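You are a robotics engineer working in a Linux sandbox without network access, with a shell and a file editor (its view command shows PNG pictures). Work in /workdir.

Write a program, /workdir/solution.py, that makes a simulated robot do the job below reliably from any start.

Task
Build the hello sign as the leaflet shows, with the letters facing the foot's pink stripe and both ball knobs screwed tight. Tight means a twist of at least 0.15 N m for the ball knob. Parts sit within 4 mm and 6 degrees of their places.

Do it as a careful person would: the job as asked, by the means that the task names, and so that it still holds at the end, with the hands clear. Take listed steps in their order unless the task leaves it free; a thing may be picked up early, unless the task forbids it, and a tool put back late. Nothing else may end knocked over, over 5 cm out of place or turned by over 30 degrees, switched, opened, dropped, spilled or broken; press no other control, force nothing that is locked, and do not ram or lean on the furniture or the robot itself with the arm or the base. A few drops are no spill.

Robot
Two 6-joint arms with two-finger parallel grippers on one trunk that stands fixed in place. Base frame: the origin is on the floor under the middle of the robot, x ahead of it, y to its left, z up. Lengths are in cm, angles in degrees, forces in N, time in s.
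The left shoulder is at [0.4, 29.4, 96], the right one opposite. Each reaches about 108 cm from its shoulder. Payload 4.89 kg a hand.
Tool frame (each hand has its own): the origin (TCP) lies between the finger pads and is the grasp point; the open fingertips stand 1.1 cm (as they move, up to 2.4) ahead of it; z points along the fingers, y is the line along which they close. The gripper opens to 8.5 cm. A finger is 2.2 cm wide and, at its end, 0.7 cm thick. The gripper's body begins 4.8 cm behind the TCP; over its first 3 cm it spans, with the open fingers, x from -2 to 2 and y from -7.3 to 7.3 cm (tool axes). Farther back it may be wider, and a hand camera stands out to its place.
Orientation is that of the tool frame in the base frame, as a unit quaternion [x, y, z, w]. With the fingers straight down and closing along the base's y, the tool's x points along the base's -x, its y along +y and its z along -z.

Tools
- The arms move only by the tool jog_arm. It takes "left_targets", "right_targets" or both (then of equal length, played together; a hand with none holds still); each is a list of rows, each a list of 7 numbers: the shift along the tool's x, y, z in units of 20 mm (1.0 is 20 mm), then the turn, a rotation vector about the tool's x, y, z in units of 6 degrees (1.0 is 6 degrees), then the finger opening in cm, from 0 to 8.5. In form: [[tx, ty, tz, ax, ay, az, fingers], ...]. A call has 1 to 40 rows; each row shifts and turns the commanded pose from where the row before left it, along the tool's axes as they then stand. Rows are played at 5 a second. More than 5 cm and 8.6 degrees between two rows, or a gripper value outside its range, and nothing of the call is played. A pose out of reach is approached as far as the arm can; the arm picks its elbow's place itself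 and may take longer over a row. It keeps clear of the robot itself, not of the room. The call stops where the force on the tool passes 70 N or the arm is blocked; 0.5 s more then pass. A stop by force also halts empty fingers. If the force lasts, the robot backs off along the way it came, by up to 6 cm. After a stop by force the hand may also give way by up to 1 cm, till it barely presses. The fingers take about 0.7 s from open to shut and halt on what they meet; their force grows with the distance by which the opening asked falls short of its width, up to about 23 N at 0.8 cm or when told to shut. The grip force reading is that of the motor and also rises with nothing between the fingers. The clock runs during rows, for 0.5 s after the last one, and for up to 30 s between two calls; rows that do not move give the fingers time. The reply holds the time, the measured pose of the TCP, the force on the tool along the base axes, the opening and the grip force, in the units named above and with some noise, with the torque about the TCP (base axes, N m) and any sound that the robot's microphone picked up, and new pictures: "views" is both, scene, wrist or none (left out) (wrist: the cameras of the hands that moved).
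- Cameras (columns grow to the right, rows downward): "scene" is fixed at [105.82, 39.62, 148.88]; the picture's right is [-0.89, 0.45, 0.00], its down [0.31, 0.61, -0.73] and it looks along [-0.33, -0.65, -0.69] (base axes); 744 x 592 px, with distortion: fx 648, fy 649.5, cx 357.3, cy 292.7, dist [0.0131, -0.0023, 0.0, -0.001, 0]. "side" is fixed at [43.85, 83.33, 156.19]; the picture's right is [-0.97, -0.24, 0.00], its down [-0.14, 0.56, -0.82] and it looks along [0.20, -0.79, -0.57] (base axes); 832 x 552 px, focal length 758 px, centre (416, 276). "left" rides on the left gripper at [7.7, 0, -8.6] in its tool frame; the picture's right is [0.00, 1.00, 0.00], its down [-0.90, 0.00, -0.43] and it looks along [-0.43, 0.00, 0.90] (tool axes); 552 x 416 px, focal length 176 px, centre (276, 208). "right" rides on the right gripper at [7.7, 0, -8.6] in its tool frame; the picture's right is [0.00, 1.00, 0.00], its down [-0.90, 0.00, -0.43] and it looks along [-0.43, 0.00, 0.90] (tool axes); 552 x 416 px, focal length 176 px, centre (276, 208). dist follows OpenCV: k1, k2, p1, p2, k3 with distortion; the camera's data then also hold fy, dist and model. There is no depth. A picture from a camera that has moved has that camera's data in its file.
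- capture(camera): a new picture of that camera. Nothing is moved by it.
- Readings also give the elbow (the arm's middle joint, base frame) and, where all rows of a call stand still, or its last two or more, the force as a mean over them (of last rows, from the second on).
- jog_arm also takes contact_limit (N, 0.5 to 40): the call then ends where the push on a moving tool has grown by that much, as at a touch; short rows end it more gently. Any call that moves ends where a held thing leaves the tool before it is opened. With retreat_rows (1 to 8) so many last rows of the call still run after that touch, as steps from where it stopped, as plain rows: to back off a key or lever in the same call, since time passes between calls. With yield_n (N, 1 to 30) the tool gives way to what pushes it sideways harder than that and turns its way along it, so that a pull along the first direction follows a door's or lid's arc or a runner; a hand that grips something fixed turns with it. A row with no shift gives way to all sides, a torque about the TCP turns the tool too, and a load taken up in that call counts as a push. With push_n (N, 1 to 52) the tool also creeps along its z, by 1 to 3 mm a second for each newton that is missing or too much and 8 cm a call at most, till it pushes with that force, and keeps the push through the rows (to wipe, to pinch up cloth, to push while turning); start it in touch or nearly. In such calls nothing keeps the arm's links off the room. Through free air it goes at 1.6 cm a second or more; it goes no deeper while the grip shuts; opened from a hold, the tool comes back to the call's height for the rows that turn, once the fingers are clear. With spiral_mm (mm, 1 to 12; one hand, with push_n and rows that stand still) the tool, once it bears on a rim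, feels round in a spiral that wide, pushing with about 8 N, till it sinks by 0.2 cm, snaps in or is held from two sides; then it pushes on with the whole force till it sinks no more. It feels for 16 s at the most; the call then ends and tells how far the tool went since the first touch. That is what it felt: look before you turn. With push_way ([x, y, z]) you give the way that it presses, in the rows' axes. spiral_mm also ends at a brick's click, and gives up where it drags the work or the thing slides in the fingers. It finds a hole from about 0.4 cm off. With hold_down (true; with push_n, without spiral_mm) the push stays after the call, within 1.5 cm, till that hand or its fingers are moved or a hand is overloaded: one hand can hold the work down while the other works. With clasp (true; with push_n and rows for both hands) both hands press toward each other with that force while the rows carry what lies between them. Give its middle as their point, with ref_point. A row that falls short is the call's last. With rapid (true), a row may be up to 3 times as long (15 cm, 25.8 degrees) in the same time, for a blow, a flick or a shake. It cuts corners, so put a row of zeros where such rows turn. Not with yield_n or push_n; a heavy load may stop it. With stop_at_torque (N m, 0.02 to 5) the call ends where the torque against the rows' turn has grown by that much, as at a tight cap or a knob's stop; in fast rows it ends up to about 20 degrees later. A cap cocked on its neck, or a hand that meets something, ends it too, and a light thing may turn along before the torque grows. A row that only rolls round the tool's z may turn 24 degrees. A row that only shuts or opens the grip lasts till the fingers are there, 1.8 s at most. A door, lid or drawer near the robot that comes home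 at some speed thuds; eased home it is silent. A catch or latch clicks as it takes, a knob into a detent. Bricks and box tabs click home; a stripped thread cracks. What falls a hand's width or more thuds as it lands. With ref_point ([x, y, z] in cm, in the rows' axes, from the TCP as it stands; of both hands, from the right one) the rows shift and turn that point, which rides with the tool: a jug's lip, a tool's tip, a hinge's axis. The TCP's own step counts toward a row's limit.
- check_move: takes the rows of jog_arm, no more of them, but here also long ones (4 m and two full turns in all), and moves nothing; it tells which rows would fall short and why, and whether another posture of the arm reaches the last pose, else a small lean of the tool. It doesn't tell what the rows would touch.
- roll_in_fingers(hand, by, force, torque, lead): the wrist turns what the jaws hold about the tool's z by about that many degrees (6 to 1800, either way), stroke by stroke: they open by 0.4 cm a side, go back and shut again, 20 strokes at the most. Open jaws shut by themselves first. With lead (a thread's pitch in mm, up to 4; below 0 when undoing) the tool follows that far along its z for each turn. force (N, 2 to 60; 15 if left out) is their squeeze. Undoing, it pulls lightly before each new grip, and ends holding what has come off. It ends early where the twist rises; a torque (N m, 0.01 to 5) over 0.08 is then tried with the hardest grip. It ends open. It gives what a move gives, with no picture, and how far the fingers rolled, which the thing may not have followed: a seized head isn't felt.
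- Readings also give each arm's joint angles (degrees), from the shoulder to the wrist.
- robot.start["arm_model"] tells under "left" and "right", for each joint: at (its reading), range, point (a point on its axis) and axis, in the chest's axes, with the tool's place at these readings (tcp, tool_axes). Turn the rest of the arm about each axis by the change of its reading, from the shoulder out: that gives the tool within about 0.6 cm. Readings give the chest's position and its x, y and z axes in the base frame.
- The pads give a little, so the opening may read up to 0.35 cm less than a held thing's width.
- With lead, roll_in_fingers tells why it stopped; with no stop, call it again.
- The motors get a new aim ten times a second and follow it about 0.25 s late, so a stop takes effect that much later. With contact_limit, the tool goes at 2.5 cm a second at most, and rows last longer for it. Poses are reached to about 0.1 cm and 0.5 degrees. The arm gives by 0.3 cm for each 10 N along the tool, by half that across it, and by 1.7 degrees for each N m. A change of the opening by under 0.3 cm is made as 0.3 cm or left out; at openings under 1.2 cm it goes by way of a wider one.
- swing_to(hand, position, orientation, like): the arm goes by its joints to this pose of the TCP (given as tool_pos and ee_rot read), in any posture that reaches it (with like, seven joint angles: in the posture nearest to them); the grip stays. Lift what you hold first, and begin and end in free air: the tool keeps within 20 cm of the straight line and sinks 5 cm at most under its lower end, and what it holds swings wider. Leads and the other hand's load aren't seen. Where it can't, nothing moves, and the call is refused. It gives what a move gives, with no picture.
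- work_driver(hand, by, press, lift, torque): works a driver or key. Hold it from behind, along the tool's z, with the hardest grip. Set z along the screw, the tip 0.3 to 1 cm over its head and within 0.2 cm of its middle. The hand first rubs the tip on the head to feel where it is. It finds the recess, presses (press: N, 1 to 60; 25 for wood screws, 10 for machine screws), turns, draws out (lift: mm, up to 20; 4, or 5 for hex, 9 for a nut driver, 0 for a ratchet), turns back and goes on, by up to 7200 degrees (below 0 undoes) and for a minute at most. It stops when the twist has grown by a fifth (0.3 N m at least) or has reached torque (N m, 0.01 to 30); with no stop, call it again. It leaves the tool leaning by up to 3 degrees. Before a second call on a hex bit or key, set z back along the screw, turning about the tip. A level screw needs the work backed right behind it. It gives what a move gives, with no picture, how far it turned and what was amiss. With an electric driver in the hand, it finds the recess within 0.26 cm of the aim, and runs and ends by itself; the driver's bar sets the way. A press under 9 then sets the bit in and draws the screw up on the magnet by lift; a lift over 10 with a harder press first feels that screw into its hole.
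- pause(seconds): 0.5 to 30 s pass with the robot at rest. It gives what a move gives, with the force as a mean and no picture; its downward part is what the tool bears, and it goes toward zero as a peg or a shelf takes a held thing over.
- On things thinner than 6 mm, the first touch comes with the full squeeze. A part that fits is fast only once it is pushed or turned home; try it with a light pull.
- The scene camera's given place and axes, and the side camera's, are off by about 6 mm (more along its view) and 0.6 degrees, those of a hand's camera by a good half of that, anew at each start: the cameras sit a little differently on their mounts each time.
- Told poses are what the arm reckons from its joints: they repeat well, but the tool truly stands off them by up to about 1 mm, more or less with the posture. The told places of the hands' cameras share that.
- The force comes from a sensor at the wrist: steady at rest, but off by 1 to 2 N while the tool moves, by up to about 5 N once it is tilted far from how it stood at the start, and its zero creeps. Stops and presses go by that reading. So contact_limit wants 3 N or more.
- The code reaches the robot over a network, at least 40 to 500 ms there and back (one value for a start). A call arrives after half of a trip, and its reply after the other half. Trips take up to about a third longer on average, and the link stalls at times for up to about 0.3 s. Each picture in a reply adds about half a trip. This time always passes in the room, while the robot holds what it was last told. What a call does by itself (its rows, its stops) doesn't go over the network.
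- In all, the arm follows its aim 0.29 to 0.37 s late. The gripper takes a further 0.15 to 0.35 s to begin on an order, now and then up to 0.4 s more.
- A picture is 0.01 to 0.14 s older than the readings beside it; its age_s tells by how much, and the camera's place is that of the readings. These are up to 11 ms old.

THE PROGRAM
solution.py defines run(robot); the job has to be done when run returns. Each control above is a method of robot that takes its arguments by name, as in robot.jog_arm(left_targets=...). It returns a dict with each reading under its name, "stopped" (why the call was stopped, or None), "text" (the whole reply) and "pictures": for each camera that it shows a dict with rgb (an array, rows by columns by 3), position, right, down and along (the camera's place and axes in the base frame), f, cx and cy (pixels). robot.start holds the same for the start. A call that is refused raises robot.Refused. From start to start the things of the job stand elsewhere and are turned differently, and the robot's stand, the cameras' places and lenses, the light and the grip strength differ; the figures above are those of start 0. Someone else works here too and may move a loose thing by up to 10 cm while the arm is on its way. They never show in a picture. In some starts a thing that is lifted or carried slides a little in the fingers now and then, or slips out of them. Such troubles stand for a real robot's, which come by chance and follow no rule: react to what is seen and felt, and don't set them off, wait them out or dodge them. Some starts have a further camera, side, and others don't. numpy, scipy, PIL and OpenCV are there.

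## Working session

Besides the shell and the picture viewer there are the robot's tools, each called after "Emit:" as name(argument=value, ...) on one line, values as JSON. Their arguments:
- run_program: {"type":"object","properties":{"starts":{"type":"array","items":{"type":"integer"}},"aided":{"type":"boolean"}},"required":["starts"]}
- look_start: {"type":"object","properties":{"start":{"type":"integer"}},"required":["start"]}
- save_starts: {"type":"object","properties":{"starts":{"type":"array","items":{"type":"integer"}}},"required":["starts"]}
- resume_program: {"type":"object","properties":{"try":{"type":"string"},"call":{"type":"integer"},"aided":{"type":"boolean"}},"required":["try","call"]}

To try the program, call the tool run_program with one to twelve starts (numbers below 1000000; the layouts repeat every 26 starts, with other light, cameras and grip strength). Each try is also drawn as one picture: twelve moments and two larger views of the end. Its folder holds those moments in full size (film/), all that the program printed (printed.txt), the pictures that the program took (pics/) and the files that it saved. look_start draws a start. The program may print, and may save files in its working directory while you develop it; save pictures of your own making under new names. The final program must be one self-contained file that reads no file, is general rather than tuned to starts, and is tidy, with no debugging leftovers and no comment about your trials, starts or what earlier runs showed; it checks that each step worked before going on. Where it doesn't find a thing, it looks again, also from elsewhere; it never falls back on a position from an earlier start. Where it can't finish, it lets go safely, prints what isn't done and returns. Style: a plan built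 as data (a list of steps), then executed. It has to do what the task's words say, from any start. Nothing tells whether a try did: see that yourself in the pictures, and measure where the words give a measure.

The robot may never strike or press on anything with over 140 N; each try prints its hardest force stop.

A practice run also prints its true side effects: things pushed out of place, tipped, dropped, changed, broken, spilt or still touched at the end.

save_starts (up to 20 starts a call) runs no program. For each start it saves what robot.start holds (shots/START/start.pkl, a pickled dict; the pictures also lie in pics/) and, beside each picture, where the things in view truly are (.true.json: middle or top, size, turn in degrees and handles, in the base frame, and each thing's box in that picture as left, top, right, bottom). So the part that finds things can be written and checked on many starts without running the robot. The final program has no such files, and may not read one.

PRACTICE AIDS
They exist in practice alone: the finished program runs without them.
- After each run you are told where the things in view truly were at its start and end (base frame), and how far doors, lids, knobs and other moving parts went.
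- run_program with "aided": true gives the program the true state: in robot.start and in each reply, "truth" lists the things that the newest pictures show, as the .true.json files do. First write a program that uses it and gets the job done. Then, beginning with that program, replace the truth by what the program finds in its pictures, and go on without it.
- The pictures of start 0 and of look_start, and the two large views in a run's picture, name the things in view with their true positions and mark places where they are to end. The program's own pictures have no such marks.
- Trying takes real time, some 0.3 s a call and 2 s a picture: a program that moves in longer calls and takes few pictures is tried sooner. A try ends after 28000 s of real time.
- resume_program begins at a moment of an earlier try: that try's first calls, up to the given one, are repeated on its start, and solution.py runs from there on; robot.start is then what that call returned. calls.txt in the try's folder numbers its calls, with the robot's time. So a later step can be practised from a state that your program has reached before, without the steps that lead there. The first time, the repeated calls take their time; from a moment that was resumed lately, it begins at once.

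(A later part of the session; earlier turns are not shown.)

```bash
cd /workdir && cat dev/f_see.py
```

```text
# ---------------------------------------------------------------- seeing

HUE_TABLE = np.array(list(HUES.values()), np.float32)
SHADE_TABLE = np.array(list(SHADES.values()), np.float32)
TINTS = np.array([turn(Z, direction)[:2, 0] * (least > 0) / (1.2 * least + 0.05) for direction, _, least, _ in HUES.values()]
                 + [(0, 0)] * len(SHADES), np.float32)
BRIGHT = COLOURS.index("bright")
ON_TABLE = (2, 2, 1e-4, 1e-3, 1e-3, 15)       # how far a pose may be off: three shifts, three turns
ANY_WAY = (2, 2, 1, 8, 8, 15)
TOPS = (1.0, 3.2, 4.0)                        # of the holder, the block and the foot, on which a part may lie
PLAIN = 14.0                                  # by this much one way of lying has to lead all others


@dataclass(eq=False)
class Thing:
    kind: Kind
    pose: np.ndarray = None
    sure: bool = False      # it is plain how it lies
    seated: bool = False    # it has been built in

    @property
    def boxes(self):
        return self.kind.boxes.at(self.pose)

    @property
    def middle(self):
        return carry(self.pose, [self.kind.middle])[0]

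    def room(self, others, enough=1.0):
        """How far it is from other boxes, up to `enough`."""
        return clearance(self.boxes.frames[None], self.boxes.halves, others, enough)[0]


@dataclass(eq=False)
class Camera:
    """How far a camera may be off its told pose, and how far it was found to be."""
    spread: tuple
    error: np.ndarray = field(default_factory=lambda: np.zeros(6))


def tone(rgb):
    """Pixel values on a scale on which a change of light is a shift."""
    return np.log((rgb + 10) / (295 - rgb))


def hue(rgb):
    return -np.diff(tone(rgb), axis=-1)


class View:
    """A picture, its camera's geometry, and the robot's parts that stood in it."""

    def __init__(self, picture, camera, robot_boxes):
        self.camera = camera
        self.robot_boxes = robot_boxes.only(robot_boxes.distances(np.array(picture["position"])) > 0.5)
        self.rgb = cv2.GaussianBlur(picture["rgb"].astype(np.float32), (0, 0), 0.5)
        axes = np.stack([picture[name] for name in ("right", "down", "along")], 1)
        self.told = pose(picture["position"], Rotation.from_matrix(axes).as_matrix())
        self.focal = np.array([picture["f"], picture.get("fy", picture["f"])])
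        self.centre = np.array([picture["cx"], picture["cy"]]) - 0.5
        self.distortion = picture.get("dist", np.zeros(5))
        self.table_hue = np.array([0.4, 0.46], np.float32)

    @property
    def frame(self):
        return twisted(self.told, self.camera.error)

    def project(self, points):
        """Pixel places and depths of points, and which of them fall into the picture."""
        local = carry(inverse(self.frame), points)
        depth = local[..., 2]
        x, y = np.moveaxis(local[..., :2] / np.maximum(depth, 1e-3)[..., None], -1, 0)
        k1, k2, p1, p2, k3 = self.distortion
        r = x * x + y * y
        gain = 1 + r * (k1 + r * (k2 + r * k3))
        pixels = self.centre + self.focal * np.stack([x * gain + 2 * p1 * x * y + p2 * (r + 2 * x * x),
                                                      y * gain + 2 * p2 * x * y + p1 * (r + 2 * y * y)], -1)
        inside = (pixels > 3).all(-1) & (pixels < np.array(self.rgb.shape[1::-1]) - 4).all(-1) & (r < 6) & (depth > 2)
        return pixels, depth, inside

    def shows(self, points, blinds):
        """Which points are in the picture with neither the robot nor one of the blinds before them."""
        shown = self.project(points)[2]
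        shown[shown] = ~Boxes.joined([self.robot_boxes, blinds]).hide(self.frame[:3, 3], points[shown])
        return shown

    def colours(self, pixels):
        """The picture's colours at a table of pixel places."""
        return cv2.remap(self.rgb, pixels.astype(np.float32), None, cv2.INTER_LINEAR, borderMode=cv2.BORDER_REPLICATE)

    def balance(self, points, blinds):
        """Takes the table's hue from points of its top."""
        pixels = self.project(points[self.shows(points, blinds)])[0]
        if len(pixels) > 30:
            rgb = self.colours(pixels[None])[0]
            hues, usable = hue(rgb), (rgb[:, 0] > 45) & (rgb[:, 0] < 250)
            for width in (0.25, 0.12, 0.08, 0.08):
                weights = usable * np.exp(-((hues - self.table_hue) ** 2).sum(1) / (2 * width ** 2))
                self.table_hue = np.float32((weights @ hues + self.table_hue) / (weights.sum() + 1))

    def evidence(self, rgb, colours):
        """How much a table of pixels speaks for the colour given for each of its rows."""
        colours = np.broadcast_to(colours, rgb.shape[:1])[:, None]
        direction, spread, least, most = np.moveaxis(HUE_TABLE[np.minimum(colours, len(HUES) - 1)], -1, 0)
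        a, b = np.moveaxis(hue(rgb) - self.table_hue, -1, 0)
        strength, off = np.hypot(a, b), (np.degrees(np.arctan2(b, a)) - direction + 180) % 360 - 180
        own = (np.clip(0.5 + (strength - least) / np.abs(least) * 1.4, 0, 1) * np.clip(0.5 + 2 * (1 - strength / most), 0, 1)
               * np.clip((rgb.max(-1) - 12) / 16, 0, 1) / (1 + np.square(np.square(off / spread))))
        channels = tone(np.dstack([rgb, rgb.min(-1)]))
        return np.where(colours < len(HUES), own, (channels * SHADE_TABLE[np.maximum(colours - len(HUES), 0)]).sum(-1))


class Outline:
    """Samples along what a view should show of a thing's outlines."""

    def __init__(self, thing, view, blinds):
        look, frame = thing.kind.look, view.frame
        eye = carry(inverse(thing.pose), frame[None, :3, 3])[0]
        rim = look.outline(eye)
        rim = rim[view.shows(carry(thing.pose, look.points[rim]), blinds)]
        patches, rays = look.patches[rim], look.points[rim] - eye
        across = np.cross(rays, look.steps[rim])
        inward = np.einsum("ni,ni->n", look.middles[patches] - eye, unit(across))
        outward = unit(across) * -np.sign(inward)[:, None] @ thing.pose[:3, :3].T
        flat = outward @ frame[:3, :2]
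        self.view, self.colours, self.patches = view, look.colours[patches], patches
        self.points = carry(thing.pose, look.points[rim])
        self.pixels, depths, _ = view.project(self.points)
        self.normals = unit(flat)
        self.gains = outward * (view.focal[0] / depths / np.linalg.norm(flat, axis=1))[:, None]
        lengths = np.linalg.norm(across, axis=1) * view.focal[0] / depths / np.linalg.norm(rays, axis=1)
        self.halves = np.abs(inward) * np.linalg.norm(self.gains, axis=1)
        self.weights = np.minimum(lengths / 3, 1) * np.clip(self.halves - 0.6, 0, 1)

    def profiles(self, offsets, moved=0):
        """The colours across each sample, and two measures of its own colour there: an absolute and a relative one."""
        rgb = self.view.colours(self.pixels[:, None] + moved + offsets[..., None] * self.normals[:, None])
        absolute, tints = self.view.evidence(rgb, self.colours), TINTS[self.colours, None]
        return rgb, np.array([absolute, np.where(tints.any(-1), (hue(rgb) * tints).sum(-1), absolute)])

    def matches(self, moved=0):
        """How well each sample parts its patch's colour from another one, from -1 to 1."""
        if not len(self.points):
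            return np.zeros(0)
        depths = np.clip(self.halves, 1, np.maximum(2, 0.25 * np.linalg.norm(self.gains, axis=1)))
        evidence = self.profiles(depths[:, None] * (-1, 1), moved)[1]
        return np.clip(evidence[..., 0] - evidence[..., 1], -1, 1).max(0)

    def edges(self, reach):
        """How far out from each sample its edge lies in the picture (pixels), and how plain that edge is."""
        stride = max(0.5, reach / 8)
        offsets = stride * np.arange(-int(reach / stride) - 4, int(reach / stride) + 5)
        rgb, evidence = self.profiles(offsets)
        slope = np.linalg.norm(rgb[:, 2:] - rgb[:, :-2], axis=-1)
        spans = np.lib.stride_tricks.sliding_window_view(evidence, 3, -1).mean(-1)
        step = np.clip(spans[..., :-6] - spans[..., 6:], 0, 1).mean(0)
        before, slope, after, offsets = slope[:, 2:-4], slope[:, 3:-3], slope[:, 4:-2], offsets[4:-4]
        contrast = slope / (slope + 0.08 * rgb[:, 4:-4].mean(-1) + 4)
        plain = step * contrast * ((slope >= before) & (slope > after))
        best = np.arange(len(plain)), (plain / (1 + (offsets / reach) ** 2)).argmax(1)
        bend = np.maximum(2 * slope[best] - before[best] - after[best], 1e-6)
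        return offsets[best[1]] + stride * np.clip((after[best] - before[best]) / bend / 2, -0.5, 0.5), plain[best]


def in_radians(spread):
    return np.r_[spread[:3], np.radians(spread[3:])]


def fit(things, views, blinds, spread, reaches=(6, 4, 2.5, 2), axes=None, cameras=()):
    """Moves things, and corrects cameras, till the outlines lie on the views' edges.

    `blinds` gives what may hide a thing. `spread` tells how far each may be off, along `axes` (a pose) if given, else
    along the base's axes at its middle.
    """
    anchors = [pose(thing.middle) if axes is None else axes for thing in things]
    held = [inverse(anchor) @ thing.pose for anchor, thing in zip(anchors, things)]
    state = np.array([np.zeros(6)] * len(things) + [camera.error for camera in cameras])
    stiffness = np.concatenate([in_radians(spread)] * len(things) + [in_radians(c.spread) for c in cameras]) ** -2.0

    def moments(frame, outline):
        gains = outline.gains @ frame[:3, :3]
        return np.hstack([gains, np.cross(carry(inverse(frame), outline.points), gains)])

    for reach in reaches:
        rows, offsets, weights = [np.zeros((0, state.size))], [[]], [[]]
        for number, thing in enumerate(things):
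            before = blinds(thing)
            for outline in (Outline(thing, view, before) for view in views):
                if len(outline.points):
                    slopes = np.zeros((len(outline.points), *state.shape))
                    slopes[:, number] = moments(anchors[number] @ pose(state[number, :3]), outline)
                    if outline.view.camera in cameras:
                        slopes[:, len(things) + cameras.index(outline.view.camera)] = -moments(outline.view.frame, outline)
                    offset, plain = outline.edges(reach)
                    rows.append(slopes.reshape(len(slopes), -1))
                    offsets.append(offset)
                    weights.append(plain * outline.weights)
        rows, offsets, weights = map(np.concatenate, (rows, offsets, weights))
        step = np.zeros(state.size)
        for width in reach * np.array([1, 0.5, 0.3, 0.25]):
            trusted = rows.T * weights / (1 + ((offsets - rows @ step) / width) ** 2) ** 2
            step = np.linalg.solve(trusted @ rows + np.diag(stiffness), trusted @ offsets - stiffness * state.ravel())
        state += step.reshape(state.shape)
        for thing, anchor, hold, twist in zip(things, anchors, held, state):
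            thing.pose = twisted(anchor, twist) @ hold
        for camera, error in zip(cameras, state[len(things):]):
            camera.error = error.copy()


def align(views, things, blinds):
    """Turns the camera of some views, by up to two degrees, so that they best bear out the things' outlines."""
    outlines = [Outline(thing, view, blinds(thing)) for thing in things for view in views]
    span = np.arange(-24.0, 25, 2)
    right, down = max(itertools.product(span, span),
                      key=lambda moved: sum(outline.weights @ outline.matches(moved) for outline in outlines))
    views[0].camera.error = views[0].camera.error + np.r_[0, 0, 0, down, -right, 0] / views[0].focal[0]


def agreement(thing, views, blinds):
    """Per patch, how much of a thing's outlines the views should show, and how much of that they bear out."""
    totals = np.zeros((2, len(thing.kind.look.colours)))
    for view in views:
        outline = Outline(thing, view, blinds)
        np.add.at(totals[0], outline.patches, outline.weights)
        np.add.at(totals[1], outline.patches, outline.weights * outline.matches())
    return totals


# ---------------------------------------------------------------- finding things

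def sample(views, points, colour, blinds):
    """For each view, the evidence for a colour at a table of points; NaN where it does not show them."""
    return np.array([np.where(view.shows(points, blinds), view.evidence(view.colours(view.project(points)[0]), colour),
                              np.nan) for view in views])


def rises(light, least, most):
    """Summed over the views, by how much each row of their samples is brighter just after it than just before."""
    light = np.pad(light, ((0, 0), (2, 2), (0, 0)), constant_values=np.nan)
    rise = np.minimum(light[:, 3:-1], light[:, 4:]) - np.maximum(light[:, :-4], light[:, 1:-3])
    return np.nan_to_num(np.clip(rise, 0, most) - least).sum(0)


def find_table(views):
    """The table's near right corner. Its top is brighter than what lies beyond its front edge and its end."""
    span = np.arange(-130.0, 131)
    light = sample(views, grid(span, span, TABLE_TOP), BRIGHT, NOTHING).astype(np.float32)
    out, along = np.arange(25.0, 90), np.arange(-110.0, 110)
    lines = []
    for angle in range(-70, 71):
        cells = np.float32(carry(turn(Z, angle), grid(out, along))[..., 1::-1] - span[0])
        turned = np.array([cv2.remap(one, cells, None, cv2.INTER_NEAREST, borderValue=np.nan) for one in light])
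        runs = np.cumsum(rises(turned, 0.5, 1.5)[:, ::-1], 1)
        gains = (runs - np.minimum.accumulate(runs, 1))[:, ::-1]
        row = gains.max(1).argmax()
        lines.append((gains.max(), angle, out[row], gains[row]))
    _, angle, front, gains = max(lines)
    edge = shift(z=TABLE_TOP) @ turn(Z, angle) @ shift(x=front)
    for view in views:
        view.balance(carry(edge, grid(np.arange(2.0, 36), along[gains.argmax()] + np.arange(5.0, 70))), NOTHING)
    return Thing(TABLE, to_table_end(edge, along, views, 0.4 * gains))


def to_table_end(edge, ends, views, bonus=0.0):
    """Slides a pose along the table's front edge to where the table ends."""
    points = carry(edge, grid(np.arange(1.0, 45), ends).swapaxes(0, 1))
    rise = sum(rises(sample(views, points, colour, NOTHING), 0.03, 0.5) for colour in (BRIGHT, TABLE.look.colour))
    return edge @ shift(y=ends[(rise.sum(1) + bonus).argmax()])


def guesses(kind, views, table, blinds, area, count=3, cell=0.5):
    """Poses in which a kind of thing best covers its colour, as the views agree on it; the likeliest first."""
    xs, ys = np.arange(*area[:2], cell), np.arange(*area[2:], cell)
    span = cell * np.arange(-1, 1.001, 1 / int(np.abs(kind.boxes.corners()).max() / cell + 5))
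    span *= len(span) // 2
    beside = np.max([top * (blinds.distances(carry(table, grid(xs, ys, top - 0.1))).min(-1) == 0) for top in TOPS], 0)
    beside = cv2.dilate(beside, np.ones((7, 7)))
    found = []
    for lie, floor in itertools.product(kind.lies, (0 * beside, beside)):
        middle = Thing(kind, lie).middle
        if floor.any() and (kind not in PARTS or kind.boxes.at(lie).corners()[:, 2].min() > 0.3):
            continue
        evidence = sample(views, carry(table, grid(xs, ys, floor + middle[2])), kind.look.colour, blinds)
        level = np.float32(np.nansum(evidence, 0) / (np.isfinite(evidence).sum(0) + 0.7))
        turned = turn(Z, np.arange(0, 360 if kind in TULIPS else 180, 6))
        turned = turned @ shift(-middle[0], -middle[1]) @ lie
        scores = []
        for frame in turned:
            away = kind.boxes.at(frame).distances(grid(span, span, middle[2])).min(-1)
            inside, ring = away < 0.05, (away > 0.4) & (away < 1.4)
            kernel = np.float32(inside / inside.sum() - 0.7 * ring / ring.sum())
            scores.append(cv2.filter2D(level, -1, kernel, borderType=cv2.BORDER_CONSTANT))
        best, which = np.max(scores, 0) * (floor >= floor.any()), np.argmax(scores, 0)
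        for _ in range(count):
            i, j = np.unravel_index(best.argmax(), best.shape)
            found.append((best[i, j], table @ shift(xs[i], ys[j], floor[i, j]) @ turned[which[i, j]]))
            best[np.hypot(xs[:, None] - xs[i], ys - ys[j]) < 3] = -1
    found.sort(key=lambda pair: -pair[0])
    return [frame for score, frame in found if score > max(0.55 * found[0][0], 0.08)]


def merit(thing, views, blinds):
    expected, borne = agreement(thing, views, blinds).sum(1)
    return borne - 0.35 * expected


def likeness(thing, views, blinds):
    """How much of a thing's outlines the views should show, and which share of that they bear out."""
    expected, borne = agreement(thing, views, blinds).sum(1)
    return expected, borne / (expected + 1)


def find_leaflet(views, table):
    """The leaflet on its stand, at the back of the table's end."""
    tries = [Thing(LEAFLET, table @ shift(x, 27)) for x in (36, 39, 42, 45)]
    for leaflet in tries:
        fit([leaflet], views, lambda _: NOTHING, (5, 0.1, 0.002, 0.02, 0.02, 8), (16, 10, 6, 4))
        ys = np.arange(-36.0, 36.1, 0.5)
        board = np.insert(grid(ys, np.arange(0.5, 20))[..., :2], 0, 0, -1)
        white = sample(views, carry(leaflet.pose @ BOARD, board), LEAFLET.look.colour, NOTHING)
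        white = np.nansum(white, (0, 2)) / (np.isfinite(white).sum((0, 2)) + 1)
        window = np.r_[[-1] * 4, [1] * 4, [0.05] * 77, [1] * 4, [-1] * 4]
        leaflet.pose = leaflet.pose @ shift(y=ys[np.convolve(white, window, "valid").argmax() + len(window) // 2])
        fit([leaflet], views, lambda _: NOTHING, ON_TABLE, (8, 5, 3))
    return max(tries, key=lambda leaflet: merit(leaflet, views, NOTHING))


def sharpest(views, thing, blinds, count=6):
    """The views that show most of a thing."""
    return sorted(views, key=lambda view: -Outline(thing, view, blinds).weights.sum())[:count]


def differ(kind, a, b):
    return min(apart(a @ like, b)[1] for like in kind.alike) > 45


def ways(thing, views, blinds):
    """The thing in each turn that has the same outline, with its merit; the likeliest first."""
    twins = [Thing(thing.kind, thing.pose @ twin) for twin in thing.kind.twins]
    on_its_head = [thing.kind in TILES and twin.pose[2, 2] < -0.5 for twin in twins]
    merits = [merit(twin, views, blinds) - 1.5 * PLAIN * odd for twin, odd in zip(twins, on_its_head)]
    return sorted(zip(merits, twins), key=lambda pair: -pair[0])


def overlaps(thing, others):
    """Whether much of a thing would be inside of others."""
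    body = thing.boxes.only([0])
    return (others.distances(body.grown(-0.4 * body.halves).corners()).min(1, initial=1) < 0.05).mean() > 0.2


def leanings(kind, frame):
    """A pose, and that pose tipped and turned to each side."""
    middle = pose(Thing(kind, frame).middle) @ turn(Z, heading(frame[:3, np.abs(frame[2, :3]).argmin()]))
    tips = [shift(z=0.3) @ turn(axis, angle) for axis in (X, Y, Z) for angle in (-24, 24)]
    return [frame, *(middle @ tips @ inverse(middle) @ frame)]


def place_among(kind, frames, views, blinds):
    """The ways in which a thing may lie near one of several poses, with their merits; the likeliest first."""
    def fitted(frame, spread, reaches):
        thing = Thing(kind, frame)
        fit([thing], views, lambda _: blinds, spread, reaches)
        return ways(thing, views, blinds)

    level = [way for frame in frames for way in fitted(fitted(frame, ON_TABLE, (8, 5, 3))[0][1].pose, ON_TABLE, (3, 2))]
    level.sort(key=lambda pair: -pair[0])
    if kind not in PARTS:
        return level
    best, thing = level[0]
    expected, share = likeness(thing, views, blinds)
    starts = [thing.pose, *(leaning for frame in frames[:4] if share < 0.55 for leaning in leanings(kind, frame))]
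    leaning = max((fitted(start, ANY_WAY, (8, 5, 4)) for start in starts), key=lambda ranked: ranked[0][0])
    leaning = fitted(leaning[0][1].pose, ANY_WAY, (5, 3, 2))
    corners = leaning[0][1].boxes.only([0]).corners()
    sunk = corners[:, 2].min() < TABLE_TOP - 0.4 or blinds.grown(-0.4).distances(corners).min() == 0
    return leaning if leaning[0][0] > best + 0.25 * abs(best) + 0.12 * expected and not sunk else level


def find(kind, views, table, blinds, hints=(), area=(-3, 60, -3, 90)):
    """The thing of a kind that the views bear out best, or None; and by how much its turn leads any other."""
    frames, found = [*hints, *guesses(kind, views, table, blinds, area)], []
    while frames:
        spot = Thing(kind, frames[0])
        here = [np.linalg.norm((Thing(kind, frame).middle - spot.middle)[:2]) < 2.5 for frame in frames]
        ranked = place_among(kind, list(itertools.compress(frames, here)), sharpest(views, spot, blinds), blinds)
        frames = [frame for frame, taken in zip(frames, here) if not taken]
        best, thing = ranked[0]
        lead = best - max((score for score, other in ranked if differ(kind, thing.pose, other.pose)), default=0)
        found.append((0 if overlaps(thing, blinds) else likeness(thing, views, blinds)[1], thing, lead))
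        if found[-1][0] > 0.7:
            break
    share, thing, lead = max(found, key=lambda entry: entry[0], default=(0, None, 0))
    return (thing, lead * (share > 0.45 or kind in TULIPS)) if share > 0.25 else (None, 0)
```

```bash
cd /workdir && cat dev/g_bench.py dev/h_eyes.py
```

```text
# ---------------------------------------------------------------- the bench

ROOM = Boxes.spanning(                  # in the table's frame:
    (-150, 100, -20, -1.3, -74, 120),   # the wall at its end,
    (62, 140, -20, 200, 0, 200),        # what lies behind it,
    (6, 34, 85, 160, 0, 8),             # another kit
    (39, 62, 74, 120, 0, 28))           # and that kit's leaflet
WORK_MIDDLE = (20, 40)
UNSURVEYED = Boxes.spanning((-150, 100, -20, 7, -74, 120), (-2, 62, -20, 200, 0, 17), (36, 62, -20, 200, 0, 28))


class Bench:
    """What is known of the table and of the things on it."""

    def __init__(self, table):
        self.table, self.things = table, []
        self.unknown, self.idle_arm = UNSURVEYED, NOTHING

    def place(self, x, y, z=0.0):
        return carry(self.table.pose, [(x, y, z)])[0]

    def of(self, kind):
        return [thing for thing in self.things if thing.kind is kind]

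    def loose(self):
        """The parts that are still to be built in."""
        return [thing for thing in self.things if thing.kind in PARTS and not thing.seated]

    def relocate(self, thing, frame):
        """Notes a thing's new pose. What is built into the foot goes along with it."""
        for part in self.things if thing in self.of(FOOT) else ():
            if part.seated:
                part.pose = frame @ inverse(thing.pose) @ part.pose
        thing.pose = frame

    def blinds(self, *without):
        """All that stands on the table or round it."""
        return Boxes.joined([ROOM.at(self.table.pose), *(thing.boxes for thing in self.things if thing not in without)])

    def obstacles(self, *without):
        return Boxes.joined([self.table.boxes, self.unknown.at(self.table.pose), self.idle_arm, self.blinds(*without)])

    def stance(self, part):
        """Where a part is, what it is plugged into, and how far it has to rise to come free of what is round it."""
        rises, boxes = np.arange(1.0, 26, 0.5), part.boxes
        room = clearance(shift(z=rises)[:, None] @ boxes.frames, boxes.halves, self.blinds(part), 1)
        hosts = [thing for thing in self.of(FOOT) + self.of(BLOCK) if thing is not part and part.pose[2, 2] > 0.98
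                 and thing.boxes.grown(-0.4).distances(part.pose[:3, 3]).min() == 0]
        return Stance(part.pose, rises[(room > 0.4).argmax()], host=next(iter(hosts), None))

    def free_shifts(self, part):
        """The ways in which a part can slide over the table without meeting anything."""
        shifts = (np.array([2.5, 5, 8, 12])[:, None, None] * turn(Z, np.arange(0, 360, 22.5))[:, :3, 0]).reshape(-1, 3)
        boxes, others = part.boxes.grown(-0.15), self.blinds(part)
        rooms = np.array([clearance(pose(share * shifts)[:, None] @ boxes.frames, boxes.halves, others, 0.6)
                          for share in np.linspace(0, 1, 7)])
        front = carry(inverse(self.table.pose), part.middle + shifts)[:, 0]
        return shifts[(rooms >= rooms[0] - 0.02).all(0) & (rooms[-1] > 0) & (front > 6)]

    def stopovers(self, kind, others, base, count=8):
        """For each way in which a part can rest, stances on the roomiest places within easy reach of an arm's base."""
        places = grid(np.arange(6.0, 38, 2), np.arange(12.0, 80, 2)).reshape(-1, 3)
        far = np.linalg.norm(carry(self.table.pose, places) - base, axis=1)
        liking = -np.maximum([16 - places[:, 0], 22 - places[:, 1], places[:, 1] - 66, far - 82], 0).T @ (0.5, 0.2, 0.3, 0.25)
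        stances = []
        for rest in kind.rests:
            round_and_upright = len(kind.alike) > 2 and rest[2, 2] > 0.9
            shaky = 20 * (Thing(kind, rest).middle[2] > 5)
            for angle in range(0, 1 if round_and_upright else 360, 30):
                poses = pose(places) @ turn(Z, angle) @ rest
                on_table = carry(poses, kind.boxes.corners())[..., 0].min(1) > 4
                room = clearance((self.table.pose @ poses)[:, None] @ kind.boxes.frames, kind.boxes.halves, others, 6)
                worth = np.where(on_table & (room > 1.2), room + liking, -np.inf)
                for _ in range(3 * count if round_and_upright else count):
                    n = worth.argmax()
                    if np.isfinite(worth[n]):
                        stances.append(Stance(self.table.pose @ poses[n], cost=0.15 * (6 - worth[n]) + shaky))
                        worth[np.linalg.norm(places - places[n], axis=1) < 7] = -np.inf
        return stances


class Mover:
    """Moves an arm, and what it holds, clear of what is on the bench."""

    def __init__(self, arm, bench):
        self.arm, self.bench, self.planner = arm, bench, Planner(arm.linkage)
        self.part = self.hold = self.width = None   # what the fingers hold, its pose in the tool's frame, its width

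    def go(self, joints):
        """Goes to a posture if there is a free way. A part is carried above the table only."""
        load = allowed = None
        if self.part:
            load, to_table = self.part.kind.boxes.at(self.hold), inverse(self.bench.table.pose)
            edge = min((to_table @ self.arm.linkage.tool([self.arm.joints, joints]))[:, 0, 3].min() - 1, 7)
            allowed = lambda tools: (to_table @ tools)[:, 0, 3] > edge
        way = self.planner.path(self.arm.joints, joints, self.arm.gap, self.bench.obstacles(self.part), load, allowed)
        if way is not None:
            self.arm.follow(way)
        return way is not None

    def travel(self, tool):
        joints, reached = self.arm.linkage.solve(tool)
        return reached and self.go(joints)

    def approach(self, tool, opening):
        """Goes to where the straight way in to a pose begins, if there is a free way."""
        self.arm.grip(min(opening, WIDEST))
        return self.travel(tool @ shift(z=-RUN_IN))

    def park(self):
        """Folds the arm back, as far from the middle of the work as the room lets it."""
        postures = np.array([(swing, -40, 120, 80, 90, self.arm.joints[5]) for swing in range(-30, 61, 10)], float)
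        room = self.planner.slack(postures, self.arm.gap, self.bench.obstacles(), enough=5)
        away = np.linalg.norm(self.arm.linkage.tool(postures)[:, :3, 3] - self.bench.place(*WORK_MIDDLE), axis=1)
        return any(self.go(postures[n]) for n in np.argsort(-10 * room - np.minimum(away, 70))[:3])

    def take(self, part, move, source):
        """Goes straight in with open fingers and shuts them on a part."""
        grasps = part.kind.grasps
        tool, width = source @ grasps.tools[move.grasp], grasps.widths[move.grasp]
        if self.arm.line(tool, contact_limit=8):
            raise Trouble(f"the fingers met something on the way to the {part.kind.name}")
        self.part, self.hold, self.width, part.pose = part, inverse(tool) @ source, width, source
        self.arm.grip(0, **({"yield_n": 10} if move.wider else {}))
        if abs(self.arm.gap - width) > (0.7 if part.kind is KNOB and not move.last else 0.27):
            self.width = max(width, self.arm.gap)
            self.release()
            raise Trouble(f"the {part.kind.name} is not in the fingers as it should be")
        self.width = self.arm.gap

    @property
    def holding(self):
        return self.part is not None and self.arm.gap > self.width - max(0.3, 0.22 * self.width)

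    def check_hold(self):
        if not self.holding:
            raise Trouble(f"the {self.part.kind.name} has left the fingers")

    def tool_for(self, part_pose):
        return part_pose @ inverse(self.hold)

    def lift(self, height):
        self.arm.line(shift(z=height) @ self.arm.tool)

    def lower(self, part_pose, stride, limit):
        """Brings the held part straight to a pose, or till it touches. Tells by how much it stays above that pose."""
        goal = self.tool_for(part_pose)
        self.arm.line(goal, stride, contact_limit=limit)
        self.check_hold()
        return self.arm.tool[2, 3] - goal[2, 3]

    def feel_in(self, mouth, probe, hops, count):
        """Lets the held part down at places round a mouth, and from then on round any where it sinks deeper.

        Gives the pose at which it went in, or None.
        """
        sight = heading((mouth - self.arm.tool @ CAMERA_IN_TOOL)[:3, 3])
        centre, least, tried, raised = np.zeros(3), np.inf, [], []
        for _ in range(count):
            tried.append(next(hop for hop in centre + hops
                              if all(np.linalg.norm((hop - old) * (1, 1, 0.08)) > 0.1 for old in tried)))
            along, across, angle = tried[-1]
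            aim = pose(mouth[:3, 3]) @ turn(Z, sight) @ shift(along, across) @ turn(Z, angle - sight) @ pose(axes=mouth[:3, :3])
            above = self.tool_for(shift(z=0.6) @ aim)
            self.arm.jog([*raised, *between([self.arm.tool, *raised][-1], above, 2)])
            short = self.lower(shift(z=-probe) @ aim, 0.15, 3)
            if short < 0.55 * probe:
                return aim
            if short < least - 0.08:
                centre, least = tried[-1], short
            raised = [shift(z=probe - short + 0.6) @ self.arm.tool]
        self.arm.jog(raised)
        return None

    def set_down(self, part_pose):
        """Lets the held part down and go. Tells whether it came to rest at the height expected."""
        short = self.lower(shift(z=-0.2) @ part_pose, 0.3, 3.5)
        if short > 3.5:
            raise Trouble(f"something is in the way under the {self.part.kind.name}")
        self.part.pose = part_pose
        self.release()
        return short < 0.8

    def drag(self, tool, step):
        """Sets the shut fingers on a part and slides it over the table."""
        self.arm.line(shift(z=0.7) @ tool, contact_limit=8)
        if self.arm.line(shift(z=-0.7) @ tool, 0.15, contact_limit=3):
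            self.arm.line(pose(step) @ self.arm.tool, 0.4, push_n=7, push_way=(-self.arm.tool[2, :3]).tolist())
        self.lift(1)
        self.arm.line(self.arm.tool @ shift(z=-RUN_IN / 2))

    def let_go(self):
        """Lowers what is held till it rests on something, and opens the fingers."""
        if self.holding:
            lowest = self.part.kind.boxes.at(self.arm.tool @ self.hold).corners()[:, 2].min()
            self.arm.line(shift(z=TABLE_TOP - 0.3 - lowest) @ self.arm.tool, 0.5, contact_limit=4)
            self.release()

    def release(self):
        """Opens the fingers and draws them back."""
        self.arm.grip(min(self.width + PLAY, WIDEST))
        self.part = None
        self.arm.line(self.arm.tool @ shift(z=-RUN_IN))


# ---------------------------------------------------------------- looking

SURVEY = [(18, 42), (12, 22), (28, 22), (30, 44), (28, 64), (10, 64), (8, 42), (10, 12), (20, 36)]
NEAR, FAR = 16.0, 30.0      # distances of the hand's camera


def camera_for(name):
    return Camera((0.6, 0.6, 1.0, 0.6, 0.6, 0.6) if name == "scene" else (0.4, 0.4, 0.5, 0.4, 0.4, 0.4))


def first_views(robot, arms):
    boxes = Boxes.joined(arm.boxes for arm in arms)
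    return [View(robot.start["pictures"][name], camera_for(name), boxes) for name in ("scene", "left", "right")]


class Eyes:
    """Keeps the bench up to date through the scene camera and the working hand's camera."""

    def __init__(self, mover):
        self.mover, self.arm, self.bench = mover, mover.arm, mover.bench
        self.cameras = {name: camera_for(name) for name in (self.arm.side, "scene")}
        self.views = []     # the views since anything was last moved
        self.alarms = collections.Counter()     # by thing: how often it was doubted since it last moved
        self.random = np.random.default_rng(2)

    def capture(self, name=None):
        name = name or self.arm.side
        picture = self.arm.robot.capture(camera=name)["pictures"][name]
        view = View(picture, self.cameras[name], Boxes.joined([self.arm.boxes, self.bench.idle_arm]))
        view.balance(carry(self.bench.table.pose, grid(np.arange(2.0, 38), np.arange(4.0, 82))), self.bench.blinds())
        self.views.append(view)
        return view

    def viewpoints(self, mark, distance, blinds, face, count=2000):
        """Postures that show a place; first those from a new side, and those that show a face or else its back."""
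        draw, outward = self.random.uniform, unit((mark - self.arm.linkage.base) * (1, 1, 0))
        cameras = (turn(np.cross(outward, Z), draw(-10, 45, count)) @ turn(outward, draw(-25, 25, count))
                   @ turn(Z, draw(0, 360, count)) @ turn(X, 180) @ CAMERA_IN_TOOL)
        rays = unit(np.stack([draw(-0.6, 0.6, count), draw(-0.55, 0.05, count), np.ones(count)], 1))
        sights, ranges = -np.einsum("nij,nj->ni", cameras[:, :3, :3], rays), distance * draw(0.95, 1.6, count)
        cameras[:, :3, 3] = mark + ranges[:, None] * sights
        joints, reached = self.arm.linkage.solve(cameras @ inverse(CAMERA_IN_TOOL))
        fine = reached & (sights[:, 2] > 0.45) & ~blinds.hide(mark, cameras[:, :3, 3])
        novelty = np.ones(count)
        for frame in (view.frame for view in self.views):
            if np.linalg.norm(frame[:3, 3] - mark) < 1.7 * distance:
                changes = np.hstack([sights - unit(frame[:3, 3] - mark), 0.3 * (cameras[:, :3, 0] - frame[:3, 0])])
                novelty = np.minimum(novelty, np.linalg.norm(changes, axis=1))
        worth = (novelty - 1.2 * ranges / distance - 1.5 * (sights[:, 2] - 0.72) ** 2 - 0.2 * self.mover.planner.strain(joints)
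                 - np.linalg.norm((joints - self.arm.joints) * JOINT_SWEEP, axis=1) / 400
                 + np.maximum(1.6 * sights @ face, -1.2 * sights @ face))
        joints = joints[fine][np.argsort(-worth[fine])]
        return joints[self.mover.planner.slack(joints, self.arm.gap, self.bench.obstacles(), enough=2.5) > 2.4] \
            if len(joints) else joints

    def look(self, mark, distance, thing=None, face=(0, 0, 0)):
        """Takes a picture of a place from a new side."""
        blinds = self.bench.blinds(thing).grown(-0.3)
        if self.arm.gap < 2.5 and not self.mover.part and self.mover.planner.slack(self.arm.joints[None], 4, blinds)[0] > 0.5:
            self.arm.grip(4)
        for farther in (1, 1.6):
            if any(self.mover.go(joints) for joints in self.viewpoints(mark, farther * distance, blinds, face)[:4]):
                break
        return self.capture()

    def look_at(self, thing, distance):
        return self.look(carry(thing.pose, [thing.kind.telltale])[0], distance, thing, thing.pose[:3, :3] @ thing.kind.face)

    def survey(self):
        """Looks over the whole table, finds every thing, and works out how far the cameras are off."""
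        bench = self.bench
        bench.things, bench.unknown, self.views = [], UNSURVEYED, []
        for number, place in enumerate(SURVEY):
            self.look(bench.place(*place), FAR)
            if number % 4 == 0:
                self.capture("scene")
        bench.table.pose = to_table_end(bench.table.pose, np.arange(-14, 10, 0.5), self.views)
        bench.things.append(find_leaflet(self.views, bench.table.pose))
        overviews = [view for view in self.views if view.camera is self.cameras["scene"]]
        self.views = [view for view in self.views if view not in overviews]
        self.add(Thing(FOOT))
        self.calibrate((8, 6, 4, 3, 2))
        align(overviews, [bench.table, *bench.things], bench.blinds)
        self.views += overviews
        self.calibrate((5, 4, 3, 2, 2))
        self.search(bench.things[-1])
        for kind in (*TULIPS, BLOCK, HOLDER, HEART, *TILES, TILE_L, POST, POST, RAIL, KNOB, KNOB):
            thing = Thing(kind)
            if kind is BLOCK:
                red, purple = (bench.of(tulip)[0].pose[:3, 3] for tulip in (RED_TULIP, PURPLE_TULIP))
                thing.pose = pose((red + purple) / 2 - 0.6 * Z) @ turn(Z, heading(red - purple))
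            self.add(thing)
        self.calibrate((3, 2, 2))
        bench.unknown = NOTHING

    def add(self, thing):
        self.search(thing)
        self.bench.things.append(thing)

    def calibrate(self, reaches):
        fit([self.bench.table, *self.bench.things], self.views, self.bench.blinds, ON_TABLE, reaches,
            cameras=list(self.cameras.values()))

    def spot(self, thing):
        """Looks for a thing in the views at hand, and tells whether it is in them."""
        hints = [] if thing.pose is None else [thing.pose]
        found, lead = find(thing.kind, self.views, self.bench.table.pose, self.bench.blinds(thing), hints)
        if found:
            self.bench.relocate(thing, found.pose)
            thing.sure = lead > PLAIN
        return bool(found)

    def search(self, thing):
        """Looks at further places of the table till a thing is found."""
        for place in SURVEY:
            if len(self.views) > 1 and self.spot(thing):
                return
            self.look(self.bench.place(*place), FAR)
            self.capture("scene")
        raise Trouble(f"the {thing.kind.name} is nowhere to be seen")

    def examine(self, thing):
        """Looks at a thing from near, and from further sides, till it is plain where and how it lies."""
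        for _ in range(4):
            self.look_at(thing, NEAR)
            if len(self.views) < 2:
                self.capture("scene")
            believed = thing.middle
            self.search(thing)
            moved = np.linalg.norm(thing.middle - believed)
            self.alarms[thing] *= moved < 1
            if thing.sure and moved < 4:
                break
        thing.sure = True

    def doubt(self, thing, views):
        """Has a thing examined anew, unless that has twice been for nothing."""
        self.alarms[thing] += 1
        if self.alarms[thing] <= 2:
            thing.sure, self.views = False, list(views)

    def refit(self, thing, views, spread, axes=None, reaches=(6, 4, 2.5, 2)):
        """Corrects a thing's pose by a little. Tells whether the views bear it out, or None if they hardly show it."""
        blinds, moved = self.bench.blinds(thing), Thing(thing.kind, thing.pose)
        fit([moved], views, lambda _: blinds, spread, reaches, axes)
        expected, share = likeness(moved, views, blinds)
        if expected < 12:
            return None
        best, twin = ways(moved, views, blinds)[0]
        turned = differ(thing.kind, twin.pose, moved.pose) and best > merit(moved, views, blinds) + PLAIN
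        if share > 0.3 or turned:
            self.bench.relocate(thing, twin.pose if turned else moved.pose)
        return bool(share > 0.3 and not turned)

    def glance(self):
        """Takes a picture with each camera, and doubts every thing that they should show but do not."""
        views = [self.capture(), self.capture("scene")]
        for thing in self.bench.things:
            if thing.kind is not LEAFLET and thing is not self.mover.part and not thing.seated:
                expected, share = likeness(thing, views, self.bench.blinds(thing))
                if expected > 15 and share < 0.12:
                    self.doubt(thing, views)
        return views

    def catch_up(self):
        """Examines every thing that is in doubt."""
        for thing in self.bench.things:
            if not thing.sure and thing.kind is not LEAFLET:
                self.examine(thing)

    def confirm(self, part, spread):
        """Tells whether a part is where it is believed to be, looking from further sides if need be."""
        self.views, believed = [], part.pose
        for distance in (NEAR, NEAR, FAR):
            part.pose = believed
            self.look_at(part, distance)
            if self.refit(part, self.views, spread):
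                return True
        return False
```

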